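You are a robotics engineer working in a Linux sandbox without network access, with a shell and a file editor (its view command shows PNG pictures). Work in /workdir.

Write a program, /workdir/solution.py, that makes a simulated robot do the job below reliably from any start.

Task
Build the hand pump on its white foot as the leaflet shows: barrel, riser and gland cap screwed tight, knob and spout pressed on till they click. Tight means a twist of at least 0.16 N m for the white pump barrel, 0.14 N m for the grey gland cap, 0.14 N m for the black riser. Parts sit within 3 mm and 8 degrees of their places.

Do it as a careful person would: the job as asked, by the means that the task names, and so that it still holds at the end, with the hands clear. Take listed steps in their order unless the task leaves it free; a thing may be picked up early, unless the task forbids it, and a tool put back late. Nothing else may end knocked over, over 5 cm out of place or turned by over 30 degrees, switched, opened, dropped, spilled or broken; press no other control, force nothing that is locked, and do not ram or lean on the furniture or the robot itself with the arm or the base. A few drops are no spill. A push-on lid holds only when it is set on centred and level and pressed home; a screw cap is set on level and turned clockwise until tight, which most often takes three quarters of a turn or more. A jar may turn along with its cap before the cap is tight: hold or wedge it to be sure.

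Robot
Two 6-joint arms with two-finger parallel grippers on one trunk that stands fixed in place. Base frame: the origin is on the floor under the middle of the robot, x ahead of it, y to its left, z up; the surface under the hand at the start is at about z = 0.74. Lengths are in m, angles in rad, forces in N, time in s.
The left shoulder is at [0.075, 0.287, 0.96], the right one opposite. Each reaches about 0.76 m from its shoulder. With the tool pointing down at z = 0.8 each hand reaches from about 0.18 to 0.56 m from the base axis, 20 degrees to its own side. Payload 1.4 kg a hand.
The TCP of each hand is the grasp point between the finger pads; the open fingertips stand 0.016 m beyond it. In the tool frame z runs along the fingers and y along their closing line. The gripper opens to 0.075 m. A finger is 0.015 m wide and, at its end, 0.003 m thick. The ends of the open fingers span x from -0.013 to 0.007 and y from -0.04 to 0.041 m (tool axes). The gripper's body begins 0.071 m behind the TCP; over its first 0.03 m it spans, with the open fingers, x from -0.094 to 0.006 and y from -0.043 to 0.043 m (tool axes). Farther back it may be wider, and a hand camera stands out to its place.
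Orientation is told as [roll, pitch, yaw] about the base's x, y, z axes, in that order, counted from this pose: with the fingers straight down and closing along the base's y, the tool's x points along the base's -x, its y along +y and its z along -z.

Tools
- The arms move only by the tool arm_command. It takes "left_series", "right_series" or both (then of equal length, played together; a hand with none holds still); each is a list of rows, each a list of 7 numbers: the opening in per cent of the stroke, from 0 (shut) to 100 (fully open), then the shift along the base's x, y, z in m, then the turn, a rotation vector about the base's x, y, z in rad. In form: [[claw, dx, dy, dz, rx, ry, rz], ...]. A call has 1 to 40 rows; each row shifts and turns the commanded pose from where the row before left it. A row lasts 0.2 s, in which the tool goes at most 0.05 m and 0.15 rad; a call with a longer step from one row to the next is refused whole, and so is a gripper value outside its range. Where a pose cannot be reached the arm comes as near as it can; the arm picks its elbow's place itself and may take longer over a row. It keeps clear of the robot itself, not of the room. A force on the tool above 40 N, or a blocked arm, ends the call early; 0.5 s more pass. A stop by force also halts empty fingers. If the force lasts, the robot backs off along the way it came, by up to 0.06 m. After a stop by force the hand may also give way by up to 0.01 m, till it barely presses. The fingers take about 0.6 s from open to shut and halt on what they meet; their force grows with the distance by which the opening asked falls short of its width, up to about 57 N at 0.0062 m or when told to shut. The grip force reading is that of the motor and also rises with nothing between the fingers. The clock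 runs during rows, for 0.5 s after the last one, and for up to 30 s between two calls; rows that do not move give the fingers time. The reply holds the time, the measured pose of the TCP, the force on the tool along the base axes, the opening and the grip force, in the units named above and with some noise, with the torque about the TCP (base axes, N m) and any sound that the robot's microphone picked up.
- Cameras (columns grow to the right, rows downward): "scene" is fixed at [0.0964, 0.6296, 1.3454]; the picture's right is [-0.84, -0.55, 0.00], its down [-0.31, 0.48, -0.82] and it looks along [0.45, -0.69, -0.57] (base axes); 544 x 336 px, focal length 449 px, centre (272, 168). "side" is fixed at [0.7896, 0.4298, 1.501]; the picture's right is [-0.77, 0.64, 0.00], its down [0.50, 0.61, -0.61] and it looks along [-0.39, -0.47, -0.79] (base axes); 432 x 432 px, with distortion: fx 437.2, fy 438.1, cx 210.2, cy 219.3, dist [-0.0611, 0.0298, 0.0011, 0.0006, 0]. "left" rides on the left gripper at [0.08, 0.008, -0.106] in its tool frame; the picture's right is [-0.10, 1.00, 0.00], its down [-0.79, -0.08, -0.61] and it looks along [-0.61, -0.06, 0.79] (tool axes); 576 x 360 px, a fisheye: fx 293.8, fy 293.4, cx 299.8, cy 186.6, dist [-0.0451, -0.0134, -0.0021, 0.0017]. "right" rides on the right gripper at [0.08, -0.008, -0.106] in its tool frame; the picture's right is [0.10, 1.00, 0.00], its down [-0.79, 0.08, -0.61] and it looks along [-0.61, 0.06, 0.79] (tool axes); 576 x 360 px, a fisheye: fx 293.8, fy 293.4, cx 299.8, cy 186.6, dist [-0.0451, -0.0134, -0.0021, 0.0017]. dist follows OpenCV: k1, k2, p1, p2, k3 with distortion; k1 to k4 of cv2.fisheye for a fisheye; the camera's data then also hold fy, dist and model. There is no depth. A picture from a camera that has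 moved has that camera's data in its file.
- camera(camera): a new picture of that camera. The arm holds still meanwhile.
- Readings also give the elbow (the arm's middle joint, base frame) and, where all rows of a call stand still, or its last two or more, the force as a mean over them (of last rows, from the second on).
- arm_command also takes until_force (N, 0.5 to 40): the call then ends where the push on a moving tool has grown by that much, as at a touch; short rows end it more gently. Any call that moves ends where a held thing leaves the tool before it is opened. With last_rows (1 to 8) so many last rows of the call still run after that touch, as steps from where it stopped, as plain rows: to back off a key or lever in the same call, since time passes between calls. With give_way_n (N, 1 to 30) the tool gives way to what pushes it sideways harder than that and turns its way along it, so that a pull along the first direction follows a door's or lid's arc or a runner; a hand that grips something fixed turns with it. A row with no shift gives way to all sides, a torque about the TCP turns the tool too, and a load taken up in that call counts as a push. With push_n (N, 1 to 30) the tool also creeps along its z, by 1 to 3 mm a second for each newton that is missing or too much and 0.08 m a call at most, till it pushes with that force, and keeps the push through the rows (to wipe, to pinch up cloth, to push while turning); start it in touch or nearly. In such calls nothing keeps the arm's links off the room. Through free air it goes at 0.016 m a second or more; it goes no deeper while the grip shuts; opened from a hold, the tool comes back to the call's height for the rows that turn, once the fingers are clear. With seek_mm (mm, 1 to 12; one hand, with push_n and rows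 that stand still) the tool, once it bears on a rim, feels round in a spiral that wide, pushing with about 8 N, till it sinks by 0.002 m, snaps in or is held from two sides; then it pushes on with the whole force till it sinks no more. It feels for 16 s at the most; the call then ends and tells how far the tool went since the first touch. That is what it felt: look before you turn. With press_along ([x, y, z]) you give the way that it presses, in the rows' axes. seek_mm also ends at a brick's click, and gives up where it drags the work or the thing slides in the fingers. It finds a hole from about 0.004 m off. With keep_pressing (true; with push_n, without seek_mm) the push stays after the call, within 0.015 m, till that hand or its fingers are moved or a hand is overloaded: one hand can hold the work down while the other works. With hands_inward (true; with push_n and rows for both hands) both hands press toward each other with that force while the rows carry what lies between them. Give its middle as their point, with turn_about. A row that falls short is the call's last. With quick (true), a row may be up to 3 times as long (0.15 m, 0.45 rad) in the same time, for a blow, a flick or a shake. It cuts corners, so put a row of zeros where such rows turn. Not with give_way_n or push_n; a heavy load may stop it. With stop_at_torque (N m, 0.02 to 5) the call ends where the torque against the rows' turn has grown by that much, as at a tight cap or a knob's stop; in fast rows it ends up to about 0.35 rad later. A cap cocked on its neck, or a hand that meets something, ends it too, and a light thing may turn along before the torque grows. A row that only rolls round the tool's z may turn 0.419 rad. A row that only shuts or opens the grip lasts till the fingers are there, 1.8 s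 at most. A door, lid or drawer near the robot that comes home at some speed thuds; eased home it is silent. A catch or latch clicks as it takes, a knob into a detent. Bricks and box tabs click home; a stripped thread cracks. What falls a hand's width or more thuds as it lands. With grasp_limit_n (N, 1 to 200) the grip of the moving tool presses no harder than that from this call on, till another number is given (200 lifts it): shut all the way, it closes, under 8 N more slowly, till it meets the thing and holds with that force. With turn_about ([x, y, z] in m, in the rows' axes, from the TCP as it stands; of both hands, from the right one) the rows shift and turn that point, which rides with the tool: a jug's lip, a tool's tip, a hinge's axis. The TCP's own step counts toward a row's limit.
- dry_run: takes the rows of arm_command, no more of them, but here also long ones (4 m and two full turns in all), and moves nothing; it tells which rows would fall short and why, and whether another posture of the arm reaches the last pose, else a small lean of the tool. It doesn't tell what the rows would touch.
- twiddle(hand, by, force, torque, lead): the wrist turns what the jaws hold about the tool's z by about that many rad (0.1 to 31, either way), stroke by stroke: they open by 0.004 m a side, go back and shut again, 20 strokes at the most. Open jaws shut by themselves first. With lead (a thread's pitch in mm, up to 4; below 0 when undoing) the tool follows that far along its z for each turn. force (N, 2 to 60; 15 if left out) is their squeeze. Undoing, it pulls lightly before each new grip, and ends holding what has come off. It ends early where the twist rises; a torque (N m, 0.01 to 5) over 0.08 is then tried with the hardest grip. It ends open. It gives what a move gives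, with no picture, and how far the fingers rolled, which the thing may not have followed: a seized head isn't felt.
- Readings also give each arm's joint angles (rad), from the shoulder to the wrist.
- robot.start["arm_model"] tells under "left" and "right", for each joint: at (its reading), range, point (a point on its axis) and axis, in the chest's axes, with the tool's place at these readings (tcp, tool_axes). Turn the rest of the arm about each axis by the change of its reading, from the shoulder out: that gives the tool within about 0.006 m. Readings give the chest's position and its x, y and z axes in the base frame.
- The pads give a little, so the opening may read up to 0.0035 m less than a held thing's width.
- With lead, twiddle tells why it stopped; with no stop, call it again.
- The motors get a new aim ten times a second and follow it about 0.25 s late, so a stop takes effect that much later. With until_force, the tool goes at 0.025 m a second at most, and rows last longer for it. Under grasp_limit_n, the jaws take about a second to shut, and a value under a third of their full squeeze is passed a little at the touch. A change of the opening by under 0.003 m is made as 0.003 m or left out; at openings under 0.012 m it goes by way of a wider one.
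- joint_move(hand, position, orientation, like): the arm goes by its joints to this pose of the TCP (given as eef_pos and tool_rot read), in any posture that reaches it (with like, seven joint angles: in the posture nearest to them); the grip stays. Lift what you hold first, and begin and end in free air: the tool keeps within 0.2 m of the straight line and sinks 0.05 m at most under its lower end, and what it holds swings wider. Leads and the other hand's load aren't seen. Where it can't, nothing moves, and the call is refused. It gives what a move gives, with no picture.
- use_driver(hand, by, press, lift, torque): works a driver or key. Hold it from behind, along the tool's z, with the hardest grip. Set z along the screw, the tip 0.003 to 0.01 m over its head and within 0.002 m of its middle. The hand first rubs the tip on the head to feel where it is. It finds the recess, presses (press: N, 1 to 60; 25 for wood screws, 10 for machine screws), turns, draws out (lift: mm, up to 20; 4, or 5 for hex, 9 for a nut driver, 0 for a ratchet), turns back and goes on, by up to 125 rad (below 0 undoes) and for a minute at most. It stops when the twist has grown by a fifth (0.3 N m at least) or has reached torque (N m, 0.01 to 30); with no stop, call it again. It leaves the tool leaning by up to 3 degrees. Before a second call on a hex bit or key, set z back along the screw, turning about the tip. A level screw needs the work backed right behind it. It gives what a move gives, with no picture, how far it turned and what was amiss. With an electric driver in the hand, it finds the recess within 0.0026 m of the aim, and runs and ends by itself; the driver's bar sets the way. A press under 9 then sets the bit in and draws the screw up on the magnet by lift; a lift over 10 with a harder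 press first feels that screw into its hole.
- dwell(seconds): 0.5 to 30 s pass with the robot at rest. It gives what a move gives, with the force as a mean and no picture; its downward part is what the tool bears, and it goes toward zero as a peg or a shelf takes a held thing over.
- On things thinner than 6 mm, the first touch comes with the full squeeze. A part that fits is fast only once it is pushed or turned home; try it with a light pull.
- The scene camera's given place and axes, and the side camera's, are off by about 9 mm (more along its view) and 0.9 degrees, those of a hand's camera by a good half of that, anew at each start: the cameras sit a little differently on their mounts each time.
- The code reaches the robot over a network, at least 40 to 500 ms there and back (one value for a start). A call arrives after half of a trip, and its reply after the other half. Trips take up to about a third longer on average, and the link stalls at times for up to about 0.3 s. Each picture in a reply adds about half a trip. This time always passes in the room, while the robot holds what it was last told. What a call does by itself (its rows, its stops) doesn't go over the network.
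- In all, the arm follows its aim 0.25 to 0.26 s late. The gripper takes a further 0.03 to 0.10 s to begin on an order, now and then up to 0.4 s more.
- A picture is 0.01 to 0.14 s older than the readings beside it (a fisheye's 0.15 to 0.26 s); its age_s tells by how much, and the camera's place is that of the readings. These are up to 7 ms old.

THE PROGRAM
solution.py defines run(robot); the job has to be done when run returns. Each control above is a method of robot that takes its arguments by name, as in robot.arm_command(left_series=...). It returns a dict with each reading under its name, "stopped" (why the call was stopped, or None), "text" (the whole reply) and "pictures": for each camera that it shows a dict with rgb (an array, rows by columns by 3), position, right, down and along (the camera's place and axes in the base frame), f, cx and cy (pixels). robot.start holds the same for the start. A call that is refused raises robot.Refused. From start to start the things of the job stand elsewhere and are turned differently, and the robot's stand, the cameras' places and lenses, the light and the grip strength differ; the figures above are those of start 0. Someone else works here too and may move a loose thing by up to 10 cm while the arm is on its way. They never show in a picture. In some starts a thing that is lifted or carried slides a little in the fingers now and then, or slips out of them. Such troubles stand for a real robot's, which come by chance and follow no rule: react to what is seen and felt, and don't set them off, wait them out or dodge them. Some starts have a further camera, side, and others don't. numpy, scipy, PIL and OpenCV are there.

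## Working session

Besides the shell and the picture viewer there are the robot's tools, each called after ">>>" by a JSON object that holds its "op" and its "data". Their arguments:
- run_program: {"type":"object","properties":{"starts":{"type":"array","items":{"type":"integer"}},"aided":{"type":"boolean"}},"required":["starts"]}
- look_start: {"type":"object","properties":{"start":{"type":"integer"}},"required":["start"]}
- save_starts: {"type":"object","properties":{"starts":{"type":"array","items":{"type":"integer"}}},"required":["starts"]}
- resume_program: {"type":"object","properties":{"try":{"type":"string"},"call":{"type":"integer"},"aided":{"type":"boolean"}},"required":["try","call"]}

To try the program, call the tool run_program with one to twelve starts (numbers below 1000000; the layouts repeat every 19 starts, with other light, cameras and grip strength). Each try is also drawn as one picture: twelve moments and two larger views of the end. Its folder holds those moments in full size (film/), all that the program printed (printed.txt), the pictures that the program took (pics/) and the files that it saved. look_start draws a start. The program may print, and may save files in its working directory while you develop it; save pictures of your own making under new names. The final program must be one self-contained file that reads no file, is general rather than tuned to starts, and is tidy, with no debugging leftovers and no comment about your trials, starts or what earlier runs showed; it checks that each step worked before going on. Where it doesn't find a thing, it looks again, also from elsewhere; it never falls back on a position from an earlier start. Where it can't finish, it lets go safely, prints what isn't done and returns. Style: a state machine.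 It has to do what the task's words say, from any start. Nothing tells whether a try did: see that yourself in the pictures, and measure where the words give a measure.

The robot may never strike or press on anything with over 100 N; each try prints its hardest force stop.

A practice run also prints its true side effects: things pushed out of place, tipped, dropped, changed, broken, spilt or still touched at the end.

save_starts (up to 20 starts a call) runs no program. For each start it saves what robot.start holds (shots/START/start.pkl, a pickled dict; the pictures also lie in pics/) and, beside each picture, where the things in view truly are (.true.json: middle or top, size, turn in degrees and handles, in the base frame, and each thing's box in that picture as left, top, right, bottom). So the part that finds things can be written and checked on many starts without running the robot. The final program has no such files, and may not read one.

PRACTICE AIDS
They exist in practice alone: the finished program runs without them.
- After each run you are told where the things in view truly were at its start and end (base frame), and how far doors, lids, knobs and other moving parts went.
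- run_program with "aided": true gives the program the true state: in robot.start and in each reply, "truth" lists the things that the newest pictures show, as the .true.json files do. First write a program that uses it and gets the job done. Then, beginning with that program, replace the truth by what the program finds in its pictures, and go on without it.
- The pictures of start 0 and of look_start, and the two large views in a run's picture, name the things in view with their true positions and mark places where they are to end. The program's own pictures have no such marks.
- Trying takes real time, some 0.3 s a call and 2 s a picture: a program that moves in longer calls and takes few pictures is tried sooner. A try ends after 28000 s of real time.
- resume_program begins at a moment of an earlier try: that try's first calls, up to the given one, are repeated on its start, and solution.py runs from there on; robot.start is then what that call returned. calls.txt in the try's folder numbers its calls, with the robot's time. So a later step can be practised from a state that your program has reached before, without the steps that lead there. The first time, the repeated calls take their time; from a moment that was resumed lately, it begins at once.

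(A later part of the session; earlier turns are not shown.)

```bash
cd /workdir; cat runs/005*/printed.txt | cut -c1-220
```

```text
dith1 [-0.67  0.32 -2.59 -0.12  0.47  0.4 ] [1.04 0.64 3.41 0.2  0.43 0.05] q [-0.0009  0.0057 -0.0018  0.0034 -0.0002  0.0077] [0.0012 0.0082 0.004  0.0032 0.0017 0.0015]
dith2 [-1.42  0.81 -5.22  0.14  0.68  0.15] [0.84 0.65 2.37 0.08 0.23 0.08] q [-0.0008  0.0092  0.0013  0.0016 -0.      0.0022] [0.0015 0.0051 0.005  0.0031 0.0009 0.0013]
dith3 [-1.31 -0.33 -3.03  0.02  0.51  0.02] [0.84 0.5  1.97 0.06 0.17 0.1 ] q [ 0.0007  0.0056 -0.0004  0.0034 -0.0014  0.0023] [0.001  0.0039 0.0047 0.0034 0.0017 0.0012]
dith4 [-0.85 -0.4  -4.2   0.06  0.58 -0.02] [1.03 0.89 3.75 0.15 0.44 0.07] q [ 0.0006  0.0099 -0.0032  0.0033 -0.0015  0.0015] [0.0018 0.0073 0.0036 0.0029 0.0013 0.0025]
reapp 1 [-8.51 -1.87  4.6   0.2   0.66  0.78] [1.01 0.54 0.8  0.1  0.13 0.09] q [ 0.0112 -0.0251  0.0176  0.0203  0.0138  0.0206] [0.0012 0.003  0.0057 0.0024 0.0027 0.0016]
reapp 3 [-8.98 -1.34  3.49  0.34  0.86  0.73] [0.84 0.74 0.9  0.15 0.13 0.09] q [ 0.0108 -0.0232  0.0173  0.0227  0.0141  0.0189] [0.0022 0.0032 0.0057 0.0031 0.0043 0.0015]
reapp 8 [-9.35 -1.41  2.9   0.35  0.94  0.7 ] [0.59 0.5  0.78 0.13 0.13 0.08] q [ 0.011  -0.0226  0.0183  0.0226  0.0136  0.0188] [0.0015 0.0018 0.0028 0.0025 0.0023 0.0015]
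pulse 0 [ 2.9  2.2  0.5  0.7  0.2  0.8  0.9  0.7  1.8  0.7  0.6 -0.3 -0.1 -1.3]
pulse 1 [ 0.3 -0.   0.2  8.6 12.5 14.9 14.6  1.7  0.5  0.1  0.2 -1.4  0.  -6.5]
pulse 2 [ -0.    0.4   0.8   2.1  12.6   6.6  15.2  -0.9  -0.6   0.3  -3.9 -13.9  -1.9  -5.8]
pulse 3 [-0.7  0.4  5.3  6.4  2.5  8.  15.   0.3 -0.1 -3.7 -4.1  0.  -5.6 -7.5]
pulse 4 [ 0.   0.   0.   0.   1.3  5.2  5.4 -0.   0.   0.1  0.  -2.3 -4.9 -5.8]
pulse 5 [ 0.6  1.   3.2  2.8  4.7  4.6  3.7 -0.2  0.  -0.9 -1.  -1.8 -1.  -2.1]
0.8 [ 1.7 -0.4 11.6 -0.1 -0.8  0.9] [ 0.002 -0.023 -0.001  0.01   0.008  0.015] [0.48, -0.01, 0.73] [-0.02, 0.04, 0.03]
0.795 [ 3.9  0.3 16.6 -0.1 -1.4  0.9] [ 0.001 -0.03  -0.005  0.01   0.008  0.014] [-0.1, -0.14, 1.12] [-0.02, 0.03, 0.02]
0.79 [ 4.9  0.3 17.  -0.1 -1.5  1. ] [ 0.001 -0.028 -0.008  0.01   0.009  0.016] [0.15, -0.04, 1.19] [0.0, 0.05, 0.05]
0.785 [ 5.1 -0.1 18.4 -0.2 -1.5  0.9] [ 0.001 -0.031 -0.01   0.014  0.008  0.015] [0.39, -0.05, 1.13] [0.0, 0.04, 0.04]
0.78 [ 5.4  0.2 16.4 -0.1 -1.3  0.9] [ 0.001 -0.024 -0.016  0.018  0.008  0.014] [-0.35, 0.09, 1.16] [-0.03, 0.06, 0.06]
0.775 [ 5.8  0.8 18.  -0.2 -1.4  0.8] [-0.001 -0.028 -0.013  0.017  0.006  0.013] [0.04, 0.03, 1.01] [0.0, 0.04, 0.05]
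0.77 [ 6.1  0.3 18.6 -0.2 -1.5  0.9] [ 0.    -0.029 -0.013  0.017  0.007  0.014] [0.18, -0.04, 1.3] [-0.01, 0.02, 0.07]
0.765 [ 6.6 -0.1 18.5 -0.2 -1.5  0.9] [ 0.001 -0.028 -0.016  0.018  0.008  0.015] [0.35, -0.07, 1.27] [-0.02, 0.04, 0.02]
0.76 [ 6.1  0.3 17.5 -0.1 -1.4  0.9] [ 0.    -0.027 -0.013  0.017  0.008  0.014] [0.38, 0.09, 1.21] [-0.01, 0.03, 0.02]
0.755 [ 6.3  0.  17.2 -0.1 -1.4  0.9] [ 0.001 -0.027 -0.013  0.016  0.008  0.014] [0.22, -0.08, 1.15] [0.0, 0.05, 0.03]
0.75 [ 5.6  0.7 16.2 -0.2 -1.2  0.8] [-0.001 -0.026 -0.011  0.017  0.006  0.013] [-0.24, -0.28, 0.89] [-0.03, 0.06, 0.04]
0.74 [ 6.3  0.1 24.8 -0.1 -1.4  0.8] [ 0.001 -0.045 -0.012  0.033  0.007  0.013] [-2.23, 0.08, 4.79] [-0.02, 0.08, 0.04]
0.73 [ 6.5  0.5 33.7 -0.1 -1.4  0.9] [ 0.    -0.065 -0.013  0.054  0.008  0.014] [-4.67, 0.01, 9.11] [0.01, 0.12, 0.02]
0.72 [ 6.3  0.5 42.7 -0.1 -1.4  0.9] [ 0.    -0.087 -0.009  0.072  0.008  0.014] [-8.55, 0.32, 13.23] [0.02, 0.21, 0.04]
0.71 [ 6.4  0.7 51.8 -0.1 -1.4  0.9] [-0.    -0.11  -0.005  0.091  0.008  0.014] [-11.97, 0.48, 17.92] [0.0, 0.15, 0.11]
0.7 [ 6.2  0.9 60.8 -0.1 -1.3  0.9] [-0.001 -0.133  0.     0.11   0.008  0.014] [-16.76, -0.15, 23.05] [0.01, 0.21, 0.06]
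0.69 [ 7.1  0.7 69.7 -0.1 -0.7  0.8] [-0.    -0.147 -0.017  0.152  0.007  0.012] [-19.41, 0.53, 27.32] [0.06, 0.27, 0.05]
0.68 [ 7.3  1.3 78.3 -0.1 -0.1  0.9] [-0.002 -0.163 -0.028  0.19   0.006  0.012] [-21.57, 0.28, 31.72] [0.0, 0.35, 0.03]
STOP stopped in row 2 (left hand): the force on the tool passed its limit at 41 N (the readings are from after the stop); the commanded pose is now the measured one []
Traceback (most recent call last):
  File "solution.py", line 37, in run
    print(round(z,3),err(r,T).round(1),(Q(r)-ik(h,T)).round(3),r['left_mean force'],r['left_torque'])
                                                               ~^^^^^^^^^^^^^^^^^^^
KeyError: 'left_mean force'
```

```bash
cd /workdir; ls; cat dev/base.py
```

```text
crop.py
dev
kin0.py
mont.py
pics
runs
shots
solution.py
start0
t1.py
t2.py
t3.py
t4.py
t5.py
t6.py
t7.py
t8.py
tab.py
up.py
v
import numpy as np, time, os, pickle, cv2, json
from scipy.spatial.transform import Rotation as Rot
np.set_printoptions(precision=4,suppress=True,linewidth=160)
R0=np.diag([-1.,1,-1])
SIDE={'left':1,'right':-1}
def rv(w): return Rot.from_rotvec(w).as_matrix()
def lg(R): return Rot.from_matrix(R).as_rotvec()
def Rx(a): c,s=np.cos(a),np.sin(a); return np.array([[1,0,0],[0,c,-s],[0,s,c]])
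def Ry(a): c,s=np.cos(a),np.sin(a); return np.array([[c,0,s],[0,1,0],[-s,0,c]])
def Rz(a): c,s=np.cos(a),np.sin(a); return np.array([[c,-s,0],[s,c,0],[0,0,1]])
def rpy(r,p,y): return Rz(y)@Ry(p)@Rx(r)@R0
def T_(R,p): T=np.eye(4);T[:3,:3]=R;T[:3,3]=p;return T
def inv(T): return T_(T[:3,:3].T,-T[:3,:3].T@T[:3,3])
TOOL0=np.array([[0,0,1.],[0,1,0],[-1,0,0]])
LO=np.array([-2.583,-1.536,0.035,-1.536,0.035,-2.059]);HI=np.array([3.019,2.059,3.054,1.536,3.107,2.059])
L1=0.264;L2=np.hypot(.245,.06);A2=np.arctan2(.06,.245);L3=0.074;OFF=np.array([0.044,0,0.1663])
def fk(h,q):
    s=SIDE[h];B=Rz(-s*q[0]);a=q[1];b=q[1]+q[2]-A2;c=q[1]+q[2]+q[3]
    W=np.array([.06,.3*s,.96])+B@np.array([.02+L1*np.sin(a)+L2*np.sin(b)+L3*np.sin(c),0,L1*np.cos(a)+L2*np.cos(b)+L3*np.cos(c)])
    R=B@Ry(c-np.pi/2)@Rz(s*(q[4]-np.pi/2))@Rx(-s*q[5])@TOOL0
    return T_(R,W+R@OFF)
def ik(h,T):
    s=SIDE[h];R=T[:3,:3];W=T[:3,3]-R@OFF-np.array([.06,.3*s,.96]);psi=np.arctan2(W[1],W[0])
    M=Rz(-psi)@R@TOOL0.T
    yaw=np.arcsin(np.clip(M[1,0],-1,1));pit=np.arctan2(-M[2,0],M[0,0]);roll=np.arctan2(-M[1,2],M[1,1])
    if pit<-np.pi/2: pit+=2*np.pi
    c=pit+np.pi/2
    r=np.hypot(W[0],W[1])-.02-L3*np.sin(c);z=W[2]-L3*np.cos(c);d=np.hypot(r,z)
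    k=(d*d-L1*L1-L2*L2)/(2*L1*L2)
    if abs(k)>1: return None
    e=np.arccos(k);a=np.arctan2(r,z)-np.arctan2(L2*np.sin(e),L1+L2*np.cos(e))
    return np.array([-s*psi,a,e+A2,c-a-e-A2,np.pi/2+s*yaw,-s*roll])
def margin(q): return -1 if q is None else min((q-LO).min(),(HI-q).min())
def tilt(p,head,t,roll=0): return T_(Rz(head)@Ry(-t)@R0@Rz(roll),p)
def pose(r,h): return T_(rpy(*r[h+'_tool_rot']),r[h+'_eef_pos'])
def campose(p):
    R=np.array([p['right'],p['down'],p['along']]).T;u,_,v=np.linalg.svd(R);return T_(u@v,p['position'])
def proj(p,X,T=None):
    T=campose(p) if T is None else T
    c=(np.asarray(X,float)-T[:3,3])@T[:3,:3]
    fy=p.get('fy',p['f'])
    if p.get('model')=='fisheye':
        r=np.hypot(c[...,0],c[...,1])+1e-12;t=np.arctan2(r,c[...,2]);k=p['dist'];t2=t*t
        d=t*(1+t2*(k[0]+t2*(k[1]+t2*(k[2]+t2*k[3]))))/r;x=c[...,0]*d;y=c[...,1]*d
    else:
        x=c[...,0]/c[...,2];y=c[...,1]/c[...,2]
        if 'dist' in p:
            k=p['dist'];r2=x*x+y*y;d=1+r2*(k[0]+r2*(k[1]+r2*k[4]))
            x,y=x*d+2*k[2]*x*y+k[3]*(r2+2*x*x),y*d+k[2]*(r2+2*y*y)+2*k[3]*x*y
    return np.stack([p['f']*x+p['cx'],fy*y+p['cy']],-1)
def rays(p,uv):
    uv=np.asarray(uv,float);x=(uv[...,0]-p['cx'])/p['f'];y=(uv[...,1]-p['cy'])/p.get('fy',p['f'])
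    if p.get('model')=='fisheye':
        d=np.hypot(x,y)+1e-12;t=d.copy();k=p['dist']
        for _ in range(12): t2=t*t;t=d/(1+t2*(k[0]+t2*(k[1]+t2*(k[2]+t2*k[3]))))
        return np.stack([x/d*np.sin(t),y/d*np.sin(t),np.cos(t)],-1)
    v=np.stack([x,y,np.ones_like(x)],-1);return v/np.linalg.norm(v,axis=-1,keepdims=True)
def loadpic(f):
    p=json.load(open(f[:-4]+'.json'));p['rgb']=cv2.imread(f)[...,::-1].copy();return p
class Arms:
    def __init__(s,robot):
        s.robot=robot;s.r=robot.start;s.cmd={h:pose(s.r,h) for h in SIDE};s.claw={h:100 for h in SIDE};s.log=[]
    def rows(s,h,Ts,claw=None,hold=0,**kw):
        if claw is not None: s.claw[h]=claw
        rows=[];C=s.cmd[h]
        for T in Ts:
            rows.append([float(x) for x in [s.claw[h],*(T[:3,3]-C[:3,3]),*lg(T[:3,:3]@C[:3,:3].T)]]);C=T
        rows+=[[s.claw[h],0,0,0,0,0,0]]*hold
        while rows:
            s.r=s.robot.arm_command(**{h+'_series':rows[:40]},**kw);rows=rows[40:]
        s.cmd[h]=C
        if s.r['stopped'] or 'reach' in s.r['text']: print('STOP',s.r['stopped'],[l for l in s.r['text'].split('\n') if 'reach' in l])
        s.log.append((h,C,{k:v for k,v in s.r.items() if k not in('pictures','text')}))
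        return s.r
    def go(s,h,T,claw=None,hold=0,**kw):
        q0=ik(h,s.cmd[h]);q1=ik(h,T)
        assert margin(q1)>0,(T,q1)
        n=1
        while True:
            Ts=[fk(h,q0+(q1-q0)*i/n) for i in range(n+1)]
            if all(np.linalg.norm(a[:3,3]-b[:3,3])<.04 and np.linalg.norm(lg(a[:3,:3]@b[:3,:3].T))<.13 for a,b in zip(Ts,Ts[1:])): break
            n+=1
        return s.rows(h,Ts[1:],claw,hold,**kw)
    def pic(s,c):
        r=s.robot.camera(camera=c);p=r['pictures'][c];s.log.append(('pic',c,p,{k:v for k,v in s.r.items() if k not in('pictures','text')},r.get('truth')));return p
```

```bash
cd /workdir; cat dev/vis0.py; cat dev/stat0.py; cat tab.py mont.py crop.py
```

```text
from base import *
def twist(x,c=None):
    R=rv(x[3:6]);return T_(R,x[:3] if c is None else x[:3]+c-R@c)
def app(T,P): return P@T[:3,:3].T+T[:3,3]
I4=np.eye(4)
class View:
    def __init__(s,p,hand=None,width=.075):
        s.p=p;s.hand=hand;s.width=width;s.T=campose(p);s.rgb=p['rgb']
        im=s.rgb.astype(np.float32);im*=110/np.percentile(im[:150].mean(2),60)
        g=im.mean(2,keepdims=True);im=cv2.GaussianBlur(g+1.5*(im-g),(0,0),.6)
        s.gx=cv2.Sobel(im,-1,1,0,scale=1/8);s.gy=cv2.Sobel(im,-1,0,1,scale=1/8)
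        s.free=np.ones(im.shape[:2],np.uint8)
        if hand:
            yy,xx=np.mgrid[:360,:576];s.free[np.hypot(xx-p['cx'],yy-p['cy'])>285]=0
        s.free[:3]=0;s.free[-3:]=0;s.free[:,:3]=0;s.free[:,-3:]=0
    def px(s,X): return proj(s.p,X,I4)
    def ok(s,uv):
        u=np.clip(np.rint(uv[:,0]).astype(int),0,s.free.shape[1]-1);v=np.clip(np.rint(uv[:,1]).astype(int),0,s.free.shape[0]-1)
        return s.free[v,u]>0
def remap(im,uv,k=cv2.INTER_LINEAR): return cv2.remap(im,uv[...,0].astype(np.float32),uv[...,1].astype(np.float32),k,borderMode=cv2.BORDER_REPLICATE)
def peaks(v,uv,n,R):
    ss=np.arange(-R-.5,R+.6,.5);G=uv[:,None]+ss[None,:,None]*n[:,None]
    gx,gy=remap(v.gx,G,cv2.INTER_CUBIC),remap(v.gy,G,cv2.INTER_CUBIC)
    gn=np.linalg.norm(gx*n[:,None,None,0]+gy*n[:,None,None,1],axis=2);gt=np.linalg.norm(gx*n[:,None,None,1]-gy*n[:,None,None,0],axis=2)
    a,b,c=gn[:,:-2],gn[:,1:-1],gn[:,2:];pk=(b>a)&(b>=c)
    off=ss[1:-1]+.25*(a-c)/np.minimum(a-2*b+c,-1e-6)*pk
    e=np.maximum(b-1.5*gt[:,1:-1],0)*pk
    return off,e*e/(e*e+36)*(.3+.7*(b/(gn.max(1,keepdims=True)+1e-6)))
def measure(v,P,Dt,T,R):
    X=app(T,P);uv=v.px(X);t=v.px(X+1e-4*Dt@T[:3,:3].T)-uv;t/=np.linalg.norm(t,axis=1,keepdims=True)+1e-12
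    n=np.stack([t[:,1],-t[:,0]],1);off,st=peaks(v,uv,n,R);return uv,n,off,st
def assign(off,st,d,sig):
    r=off-d[:,None];w=st*np.exp(-.5*(r/sig)**2);W=w.sum(1)
    return (w*r).sum(1)/(W+1e-9),W/(W+.15)
def grad(v,X,n):
    uv=v.px(X);return uv,np.stack([((v.px(X+1e-5*e)-uv)*n).sum(1)*1e5 for e in np.eye(3)],1)
def fitpose(v,edges,T,sig=(.01,.1),radii=(6,4,2,2)):
    T0=T;x=np.zeros(6);Pi=np.diag(np.repeat(1/np.array(sig)**2,3))
    for R in radii:
        P,Dt=edges(v,T)
        if len(P)<10: return T,0,None
        uv0,n,off,st=measure(v,P,Dt,T,R)
        for it in range(3):
            X=app(T,P);uv,g=grad(v,X,n);d,w=assign(off,st,((uv-uv0)*n).sum(1),R/2.5)
            J=np.hstack([g,np.cross(X,g)]);H=J.T@(J*w[:,None])/(R/2)**2
            dx=np.linalg.solve(H+Pi,J.T@(w*d)/(R/2)**2-Pi@x);x+=dx;T=twist(dx)@T
    return T,w.mean(),H
def shift_search(v,edges,T,R=45):
    P,Dt=edges(v,T);X=app(T,P)[::2];Dc=(Dt@T[:3,:3].T)[::2]
    uv=v.px(X);t=v.px(X+1e-4*Dc)-uv;k=np.rint(np.arctan2(t[:,1],t[:,0])/np.pi*8).astype(int)%8
    if not hasattr(v,'ori'):
        o=[]
        for a in np.arange(8)*np.pi/8:
            e=np.maximum(np.linalg.norm(v.gx*np.sin(a)-v.gy*np.cos(a),axis=2)-1.5*np.linalg.norm(v.gx*np.cos(a)+v.gy*np.sin(a),axis=2),0)
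            e=(e/(e+8)).astype(np.float32);o.append(cv2.GaussianBlur(e,(0,0),1.5)*v.free)
        v.ori=np.array(o)
    best=[]
    a=np.arange(-R,R+1,2.5)/294;W=np.array([[i,j,z] for i in a for j in a for z in(-.05,-.025,0,.025,.05)])
    Xs=np.einsum('kij,nj->kni',rv(W),X);u=np.rint(v.px(Xs)).astype(int)
    sc=v.ori[k[None],np.clip(u[...,1],0,v.free.shape[0]-1),np.clip(u[...,0],0,v.free.shape[1]-1)].mean(1)
    return T_(rv(W[sc.argmax()]),[0,0,0])@T,sc.max()
def draw(v,items,s=2):
    im=cv2.resize((255*(v.rgb[...,::-1]/255.)**.8).astype(np.uint8),None,fx=s,fy=s,interpolation=cv2.INTER_CUBIC)
    for uv,c in items:
        for u in (uv+.5)*s-.5: cv2.circle(im,(int(u[0]*16),int(u[1]*16)),14,c,-1,cv2.LINE_AA,4)
    return im[::-1,::-1].copy() if v.hand else im
def views(run):
    L=pickle.load(open(f'/workdir/runs/{run}/log.pkl','rb'));out=[];cmd={}
    for e in L:
        if e[0]!='pic': cmd[e[0]]=e[1];continue
        h=e[1] if e[1] in SIDE else None
        v=View(e[2],h,e[3][h+'_gripper_width'] if h else 0);v.r=e[3];v.truth=e[4];v.cmd=cmd.get(h);out.append(v)
    return out
from vis0 import *
sys_=__import__('sys');sys_.path.insert(0,'/workdir')
from t4 import nominal
NAMES='bx by br bh pr py0 py1 ph Y1 R1 r1 h1 Y2 R2 r2 h2 sx sy sr qx qy qr bev'.split()
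G0=np.array([.055,.095,.006,.018,.032,.04,-.04,.027,.04,.018,.0135,.041,-.045,.011,.004,.041,.044,.083,.004,.02,-.005,.003,.001])
def ring(c,r,z,n,a0=0,a1=2*np.pi):
    a=a0+(a1-a0)*(np.arange(n)+.5)/n;u=np.stack([np.cos(a),np.sin(a),0*a],1)
    return u*r+[c[0],c[1],z],np.stack([-u[:,1],u[:,0],0*a],1)
def seg(a,b,n):
    a,b=np.array(a,float),np.array(b,float);t=(np.arange(n)+.5)/n
    return a+t[:,None]*(b-a),np.tile((b-a)/np.linalg.norm(b-a),(n,1))
def station(G):
    bx,by,br,bh,pr,py0,py1,ph,Y1,R1,r1,h1,Y2,R2,r2,h2,sx,sy,sr,qx,qy,qr,bev=G;o=[]
    for z in(0,bh):
        for s in(1,-1): o+=[seg([s*bx,-by+.008,z],[s*bx,by-.008,z],30),seg([-bx+.008,s*by,z],[bx-.008,s*by,z],18)]
    for z,r in((bh,pr),(ph,pr-bev)):
        o+=[seg([s*r,py1,z],[s*r,py0,z],14) for s in(1,-1)]+[ring([0,py0],r,z,18,0,np.pi),ring([0,py1],r,z,18,np.pi,2*np.pi)]
    o+=[ring([0,Y1],r1,h1,30),ring([0,Y2],r2,h2,12),ring([0,Y1],R1,h1,30),ring([0,Y2],R2,h2,20)]
    o+=[ring([a*sx,b*sy],sr,bh,10) for a in(1,-1) for b in(1,-1)]+[ring([a*qx,qy],qr,ph,8) for a in(1,-1)]
    return np.vstack([a for a,b in o]),np.vstack([b for a,b in o])
def st_inside(G,X,m=.0004):
    bx,by,br,bh,pr,py0,py1,ph,Y1,R1,r1,h1,Y2,R2,r2,h2=G[:16];x,y,z=X[...,0],X[...,1],X[...,2]
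    return (abs(x)<bx-m)&(abs(y)<by-m)&(z<bh-m)|(np.hypot(x,y-np.clip(y,py1,py0))<pr-m)&(z<ph-m)|(np.hypot(x,y-Y1)<R1-m)&(z<h1-m)|(np.hypot(x,y-Y2)<R2-m)&(z<h2-m)
SS=np.geomspace(.001,.12,30)
def st_vis(G,v,T,P):
    c=inv(T)[:3,3];d=c-P;d/=np.linalg.norm(d,axis=1,keepdims=True)
    return ~st_inside(G,P[:,None]+SS[None,:,None]*d[:,None]).any(1)&v.ok(v.px(app(T,P)))
FV=np.array([[-.0066,-.0003,.0164],[-.0646,.0026,-.0497],[.0072,.0018,.0155],[.0078,.0064,-.0124],[.0081,.0205,-.047],[.0063,-.0002,.0162],[.008,.022,-.062],[.008,.003,-.062],[-.0646,.0026,-.062]])
def mask_fingers(v,Tc,grow=3):
    m=np.zeros(v.free.shape,np.uint8)
    for sg in(1,-1):
        U=FV*[1,sg,1]+[0,sg*v.width/2,0]
        for loop in([0,1,8,7,5],[5,2,3,4,6,7]):
            P=np.vstack([seg(U[a],U[b],6)[0] for a,b in zip(loop,loop[1:]+loop[:1])]+[])
            P=np.vstack([U[a]+np.arange(6)[:,None]/6*(U[b]-U[a]) for a,b in zip(loop,loop[1:]+loop[:1])])
            cv2.fillPoly(m,[np.rint(v.px(app(Tc,P))).astype(np.int32)],1)
    m[275:,90:510]=1
    v.free[cv2.dilate(m,np.ones((2*grow+1,2*grow+1),np.uint8))>0]=0
import json,glob,pickle,sys
names=["green strainer","red inlet valve","yellow outlet valve","pump plunger","white pump barrel","black riser","grey gland cap","blue pump knob","swivel spout"]
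def truth(s):
    T={}
    for f in glob.glob(f'shots/{s}/pics/*.true.json'):
        for t in json.load(open(f))['things']: T[t['name']]=t
    return T
if __name__=='__main__':
  for n in names:
    print(n)
    for s in range(19):
        t=truth(s).get(n)
        print('  ',s,t and (t['centre'],t['size'],t['yaw'],t['tilt'],t['foot_top_z']))
  print(set(k for s in range(19) for k in truth(s)))
import sys,cv2,numpy as np,glob,os
# mont.py out cols scale rot files...
out,cols,sc,rot=sys.argv[1],int(sys.argv[2]),float(sys.argv[3]),int(sys.argv[4]);ims=[]
for f in sys.argv[5:]:
    im=cv2.imread(f)
    if rot and ('left' in f or 'right' in f): im=im[::-1,::-1]
    im=cv2.resize(im,(int(576*sc),int(360*sc)),interpolation=cv2.INTER_CUBIC if sc>1 else cv2.INTER_AREA);cv2.putText(im,os.path.basename(f)[:-4],(5,18),0,.6,(0,255,255),1);ims.append(im)
while len(ims)%cols: ims.append(ims[0]*0)
cv2.imwrite(out,np.vstack([np.hstack(ims[i:i+cols]) for i in range(0,len(ims),cols)]))
import sys,cv2,numpy as np
# crop.py out cols scale  file:l,t,r,b (coords in the 180-rotated picture)
out,cols,sc=sys.argv[1],int(sys.argv[2]),float(sys.argv[3]);ims=[]
for a in sys.argv[4:]:
    f,b=a.split(':');l,t,r,b=map(int,b.split(','));im=cv2.imread(f)
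    if 'left' in f or 'right' in f: im=im[::-1,::-1]
    im=(255*(im/255.)**0.75).astype(np.uint8)
    ims.append(cv2.resize(im[t:b,l:r],None,fx=sc,fy=sc,interpolation=cv2.INTER_CUBIC))
H=max(i.shape[0] for i in ims);W=max(i.shape[1] for i in ims)
ims=[cv2.copyMakeBorder(i,0,H-i.shape[0],0,W-i.shape[1],0) for i in ims]
while len(ims)%cols: ims.append(ims[0]*0)
cv2.imwrite(out,np.vstack([np.hstack(ims[i:i+cols]) for i in range(0,len(ims),cols)]))
```

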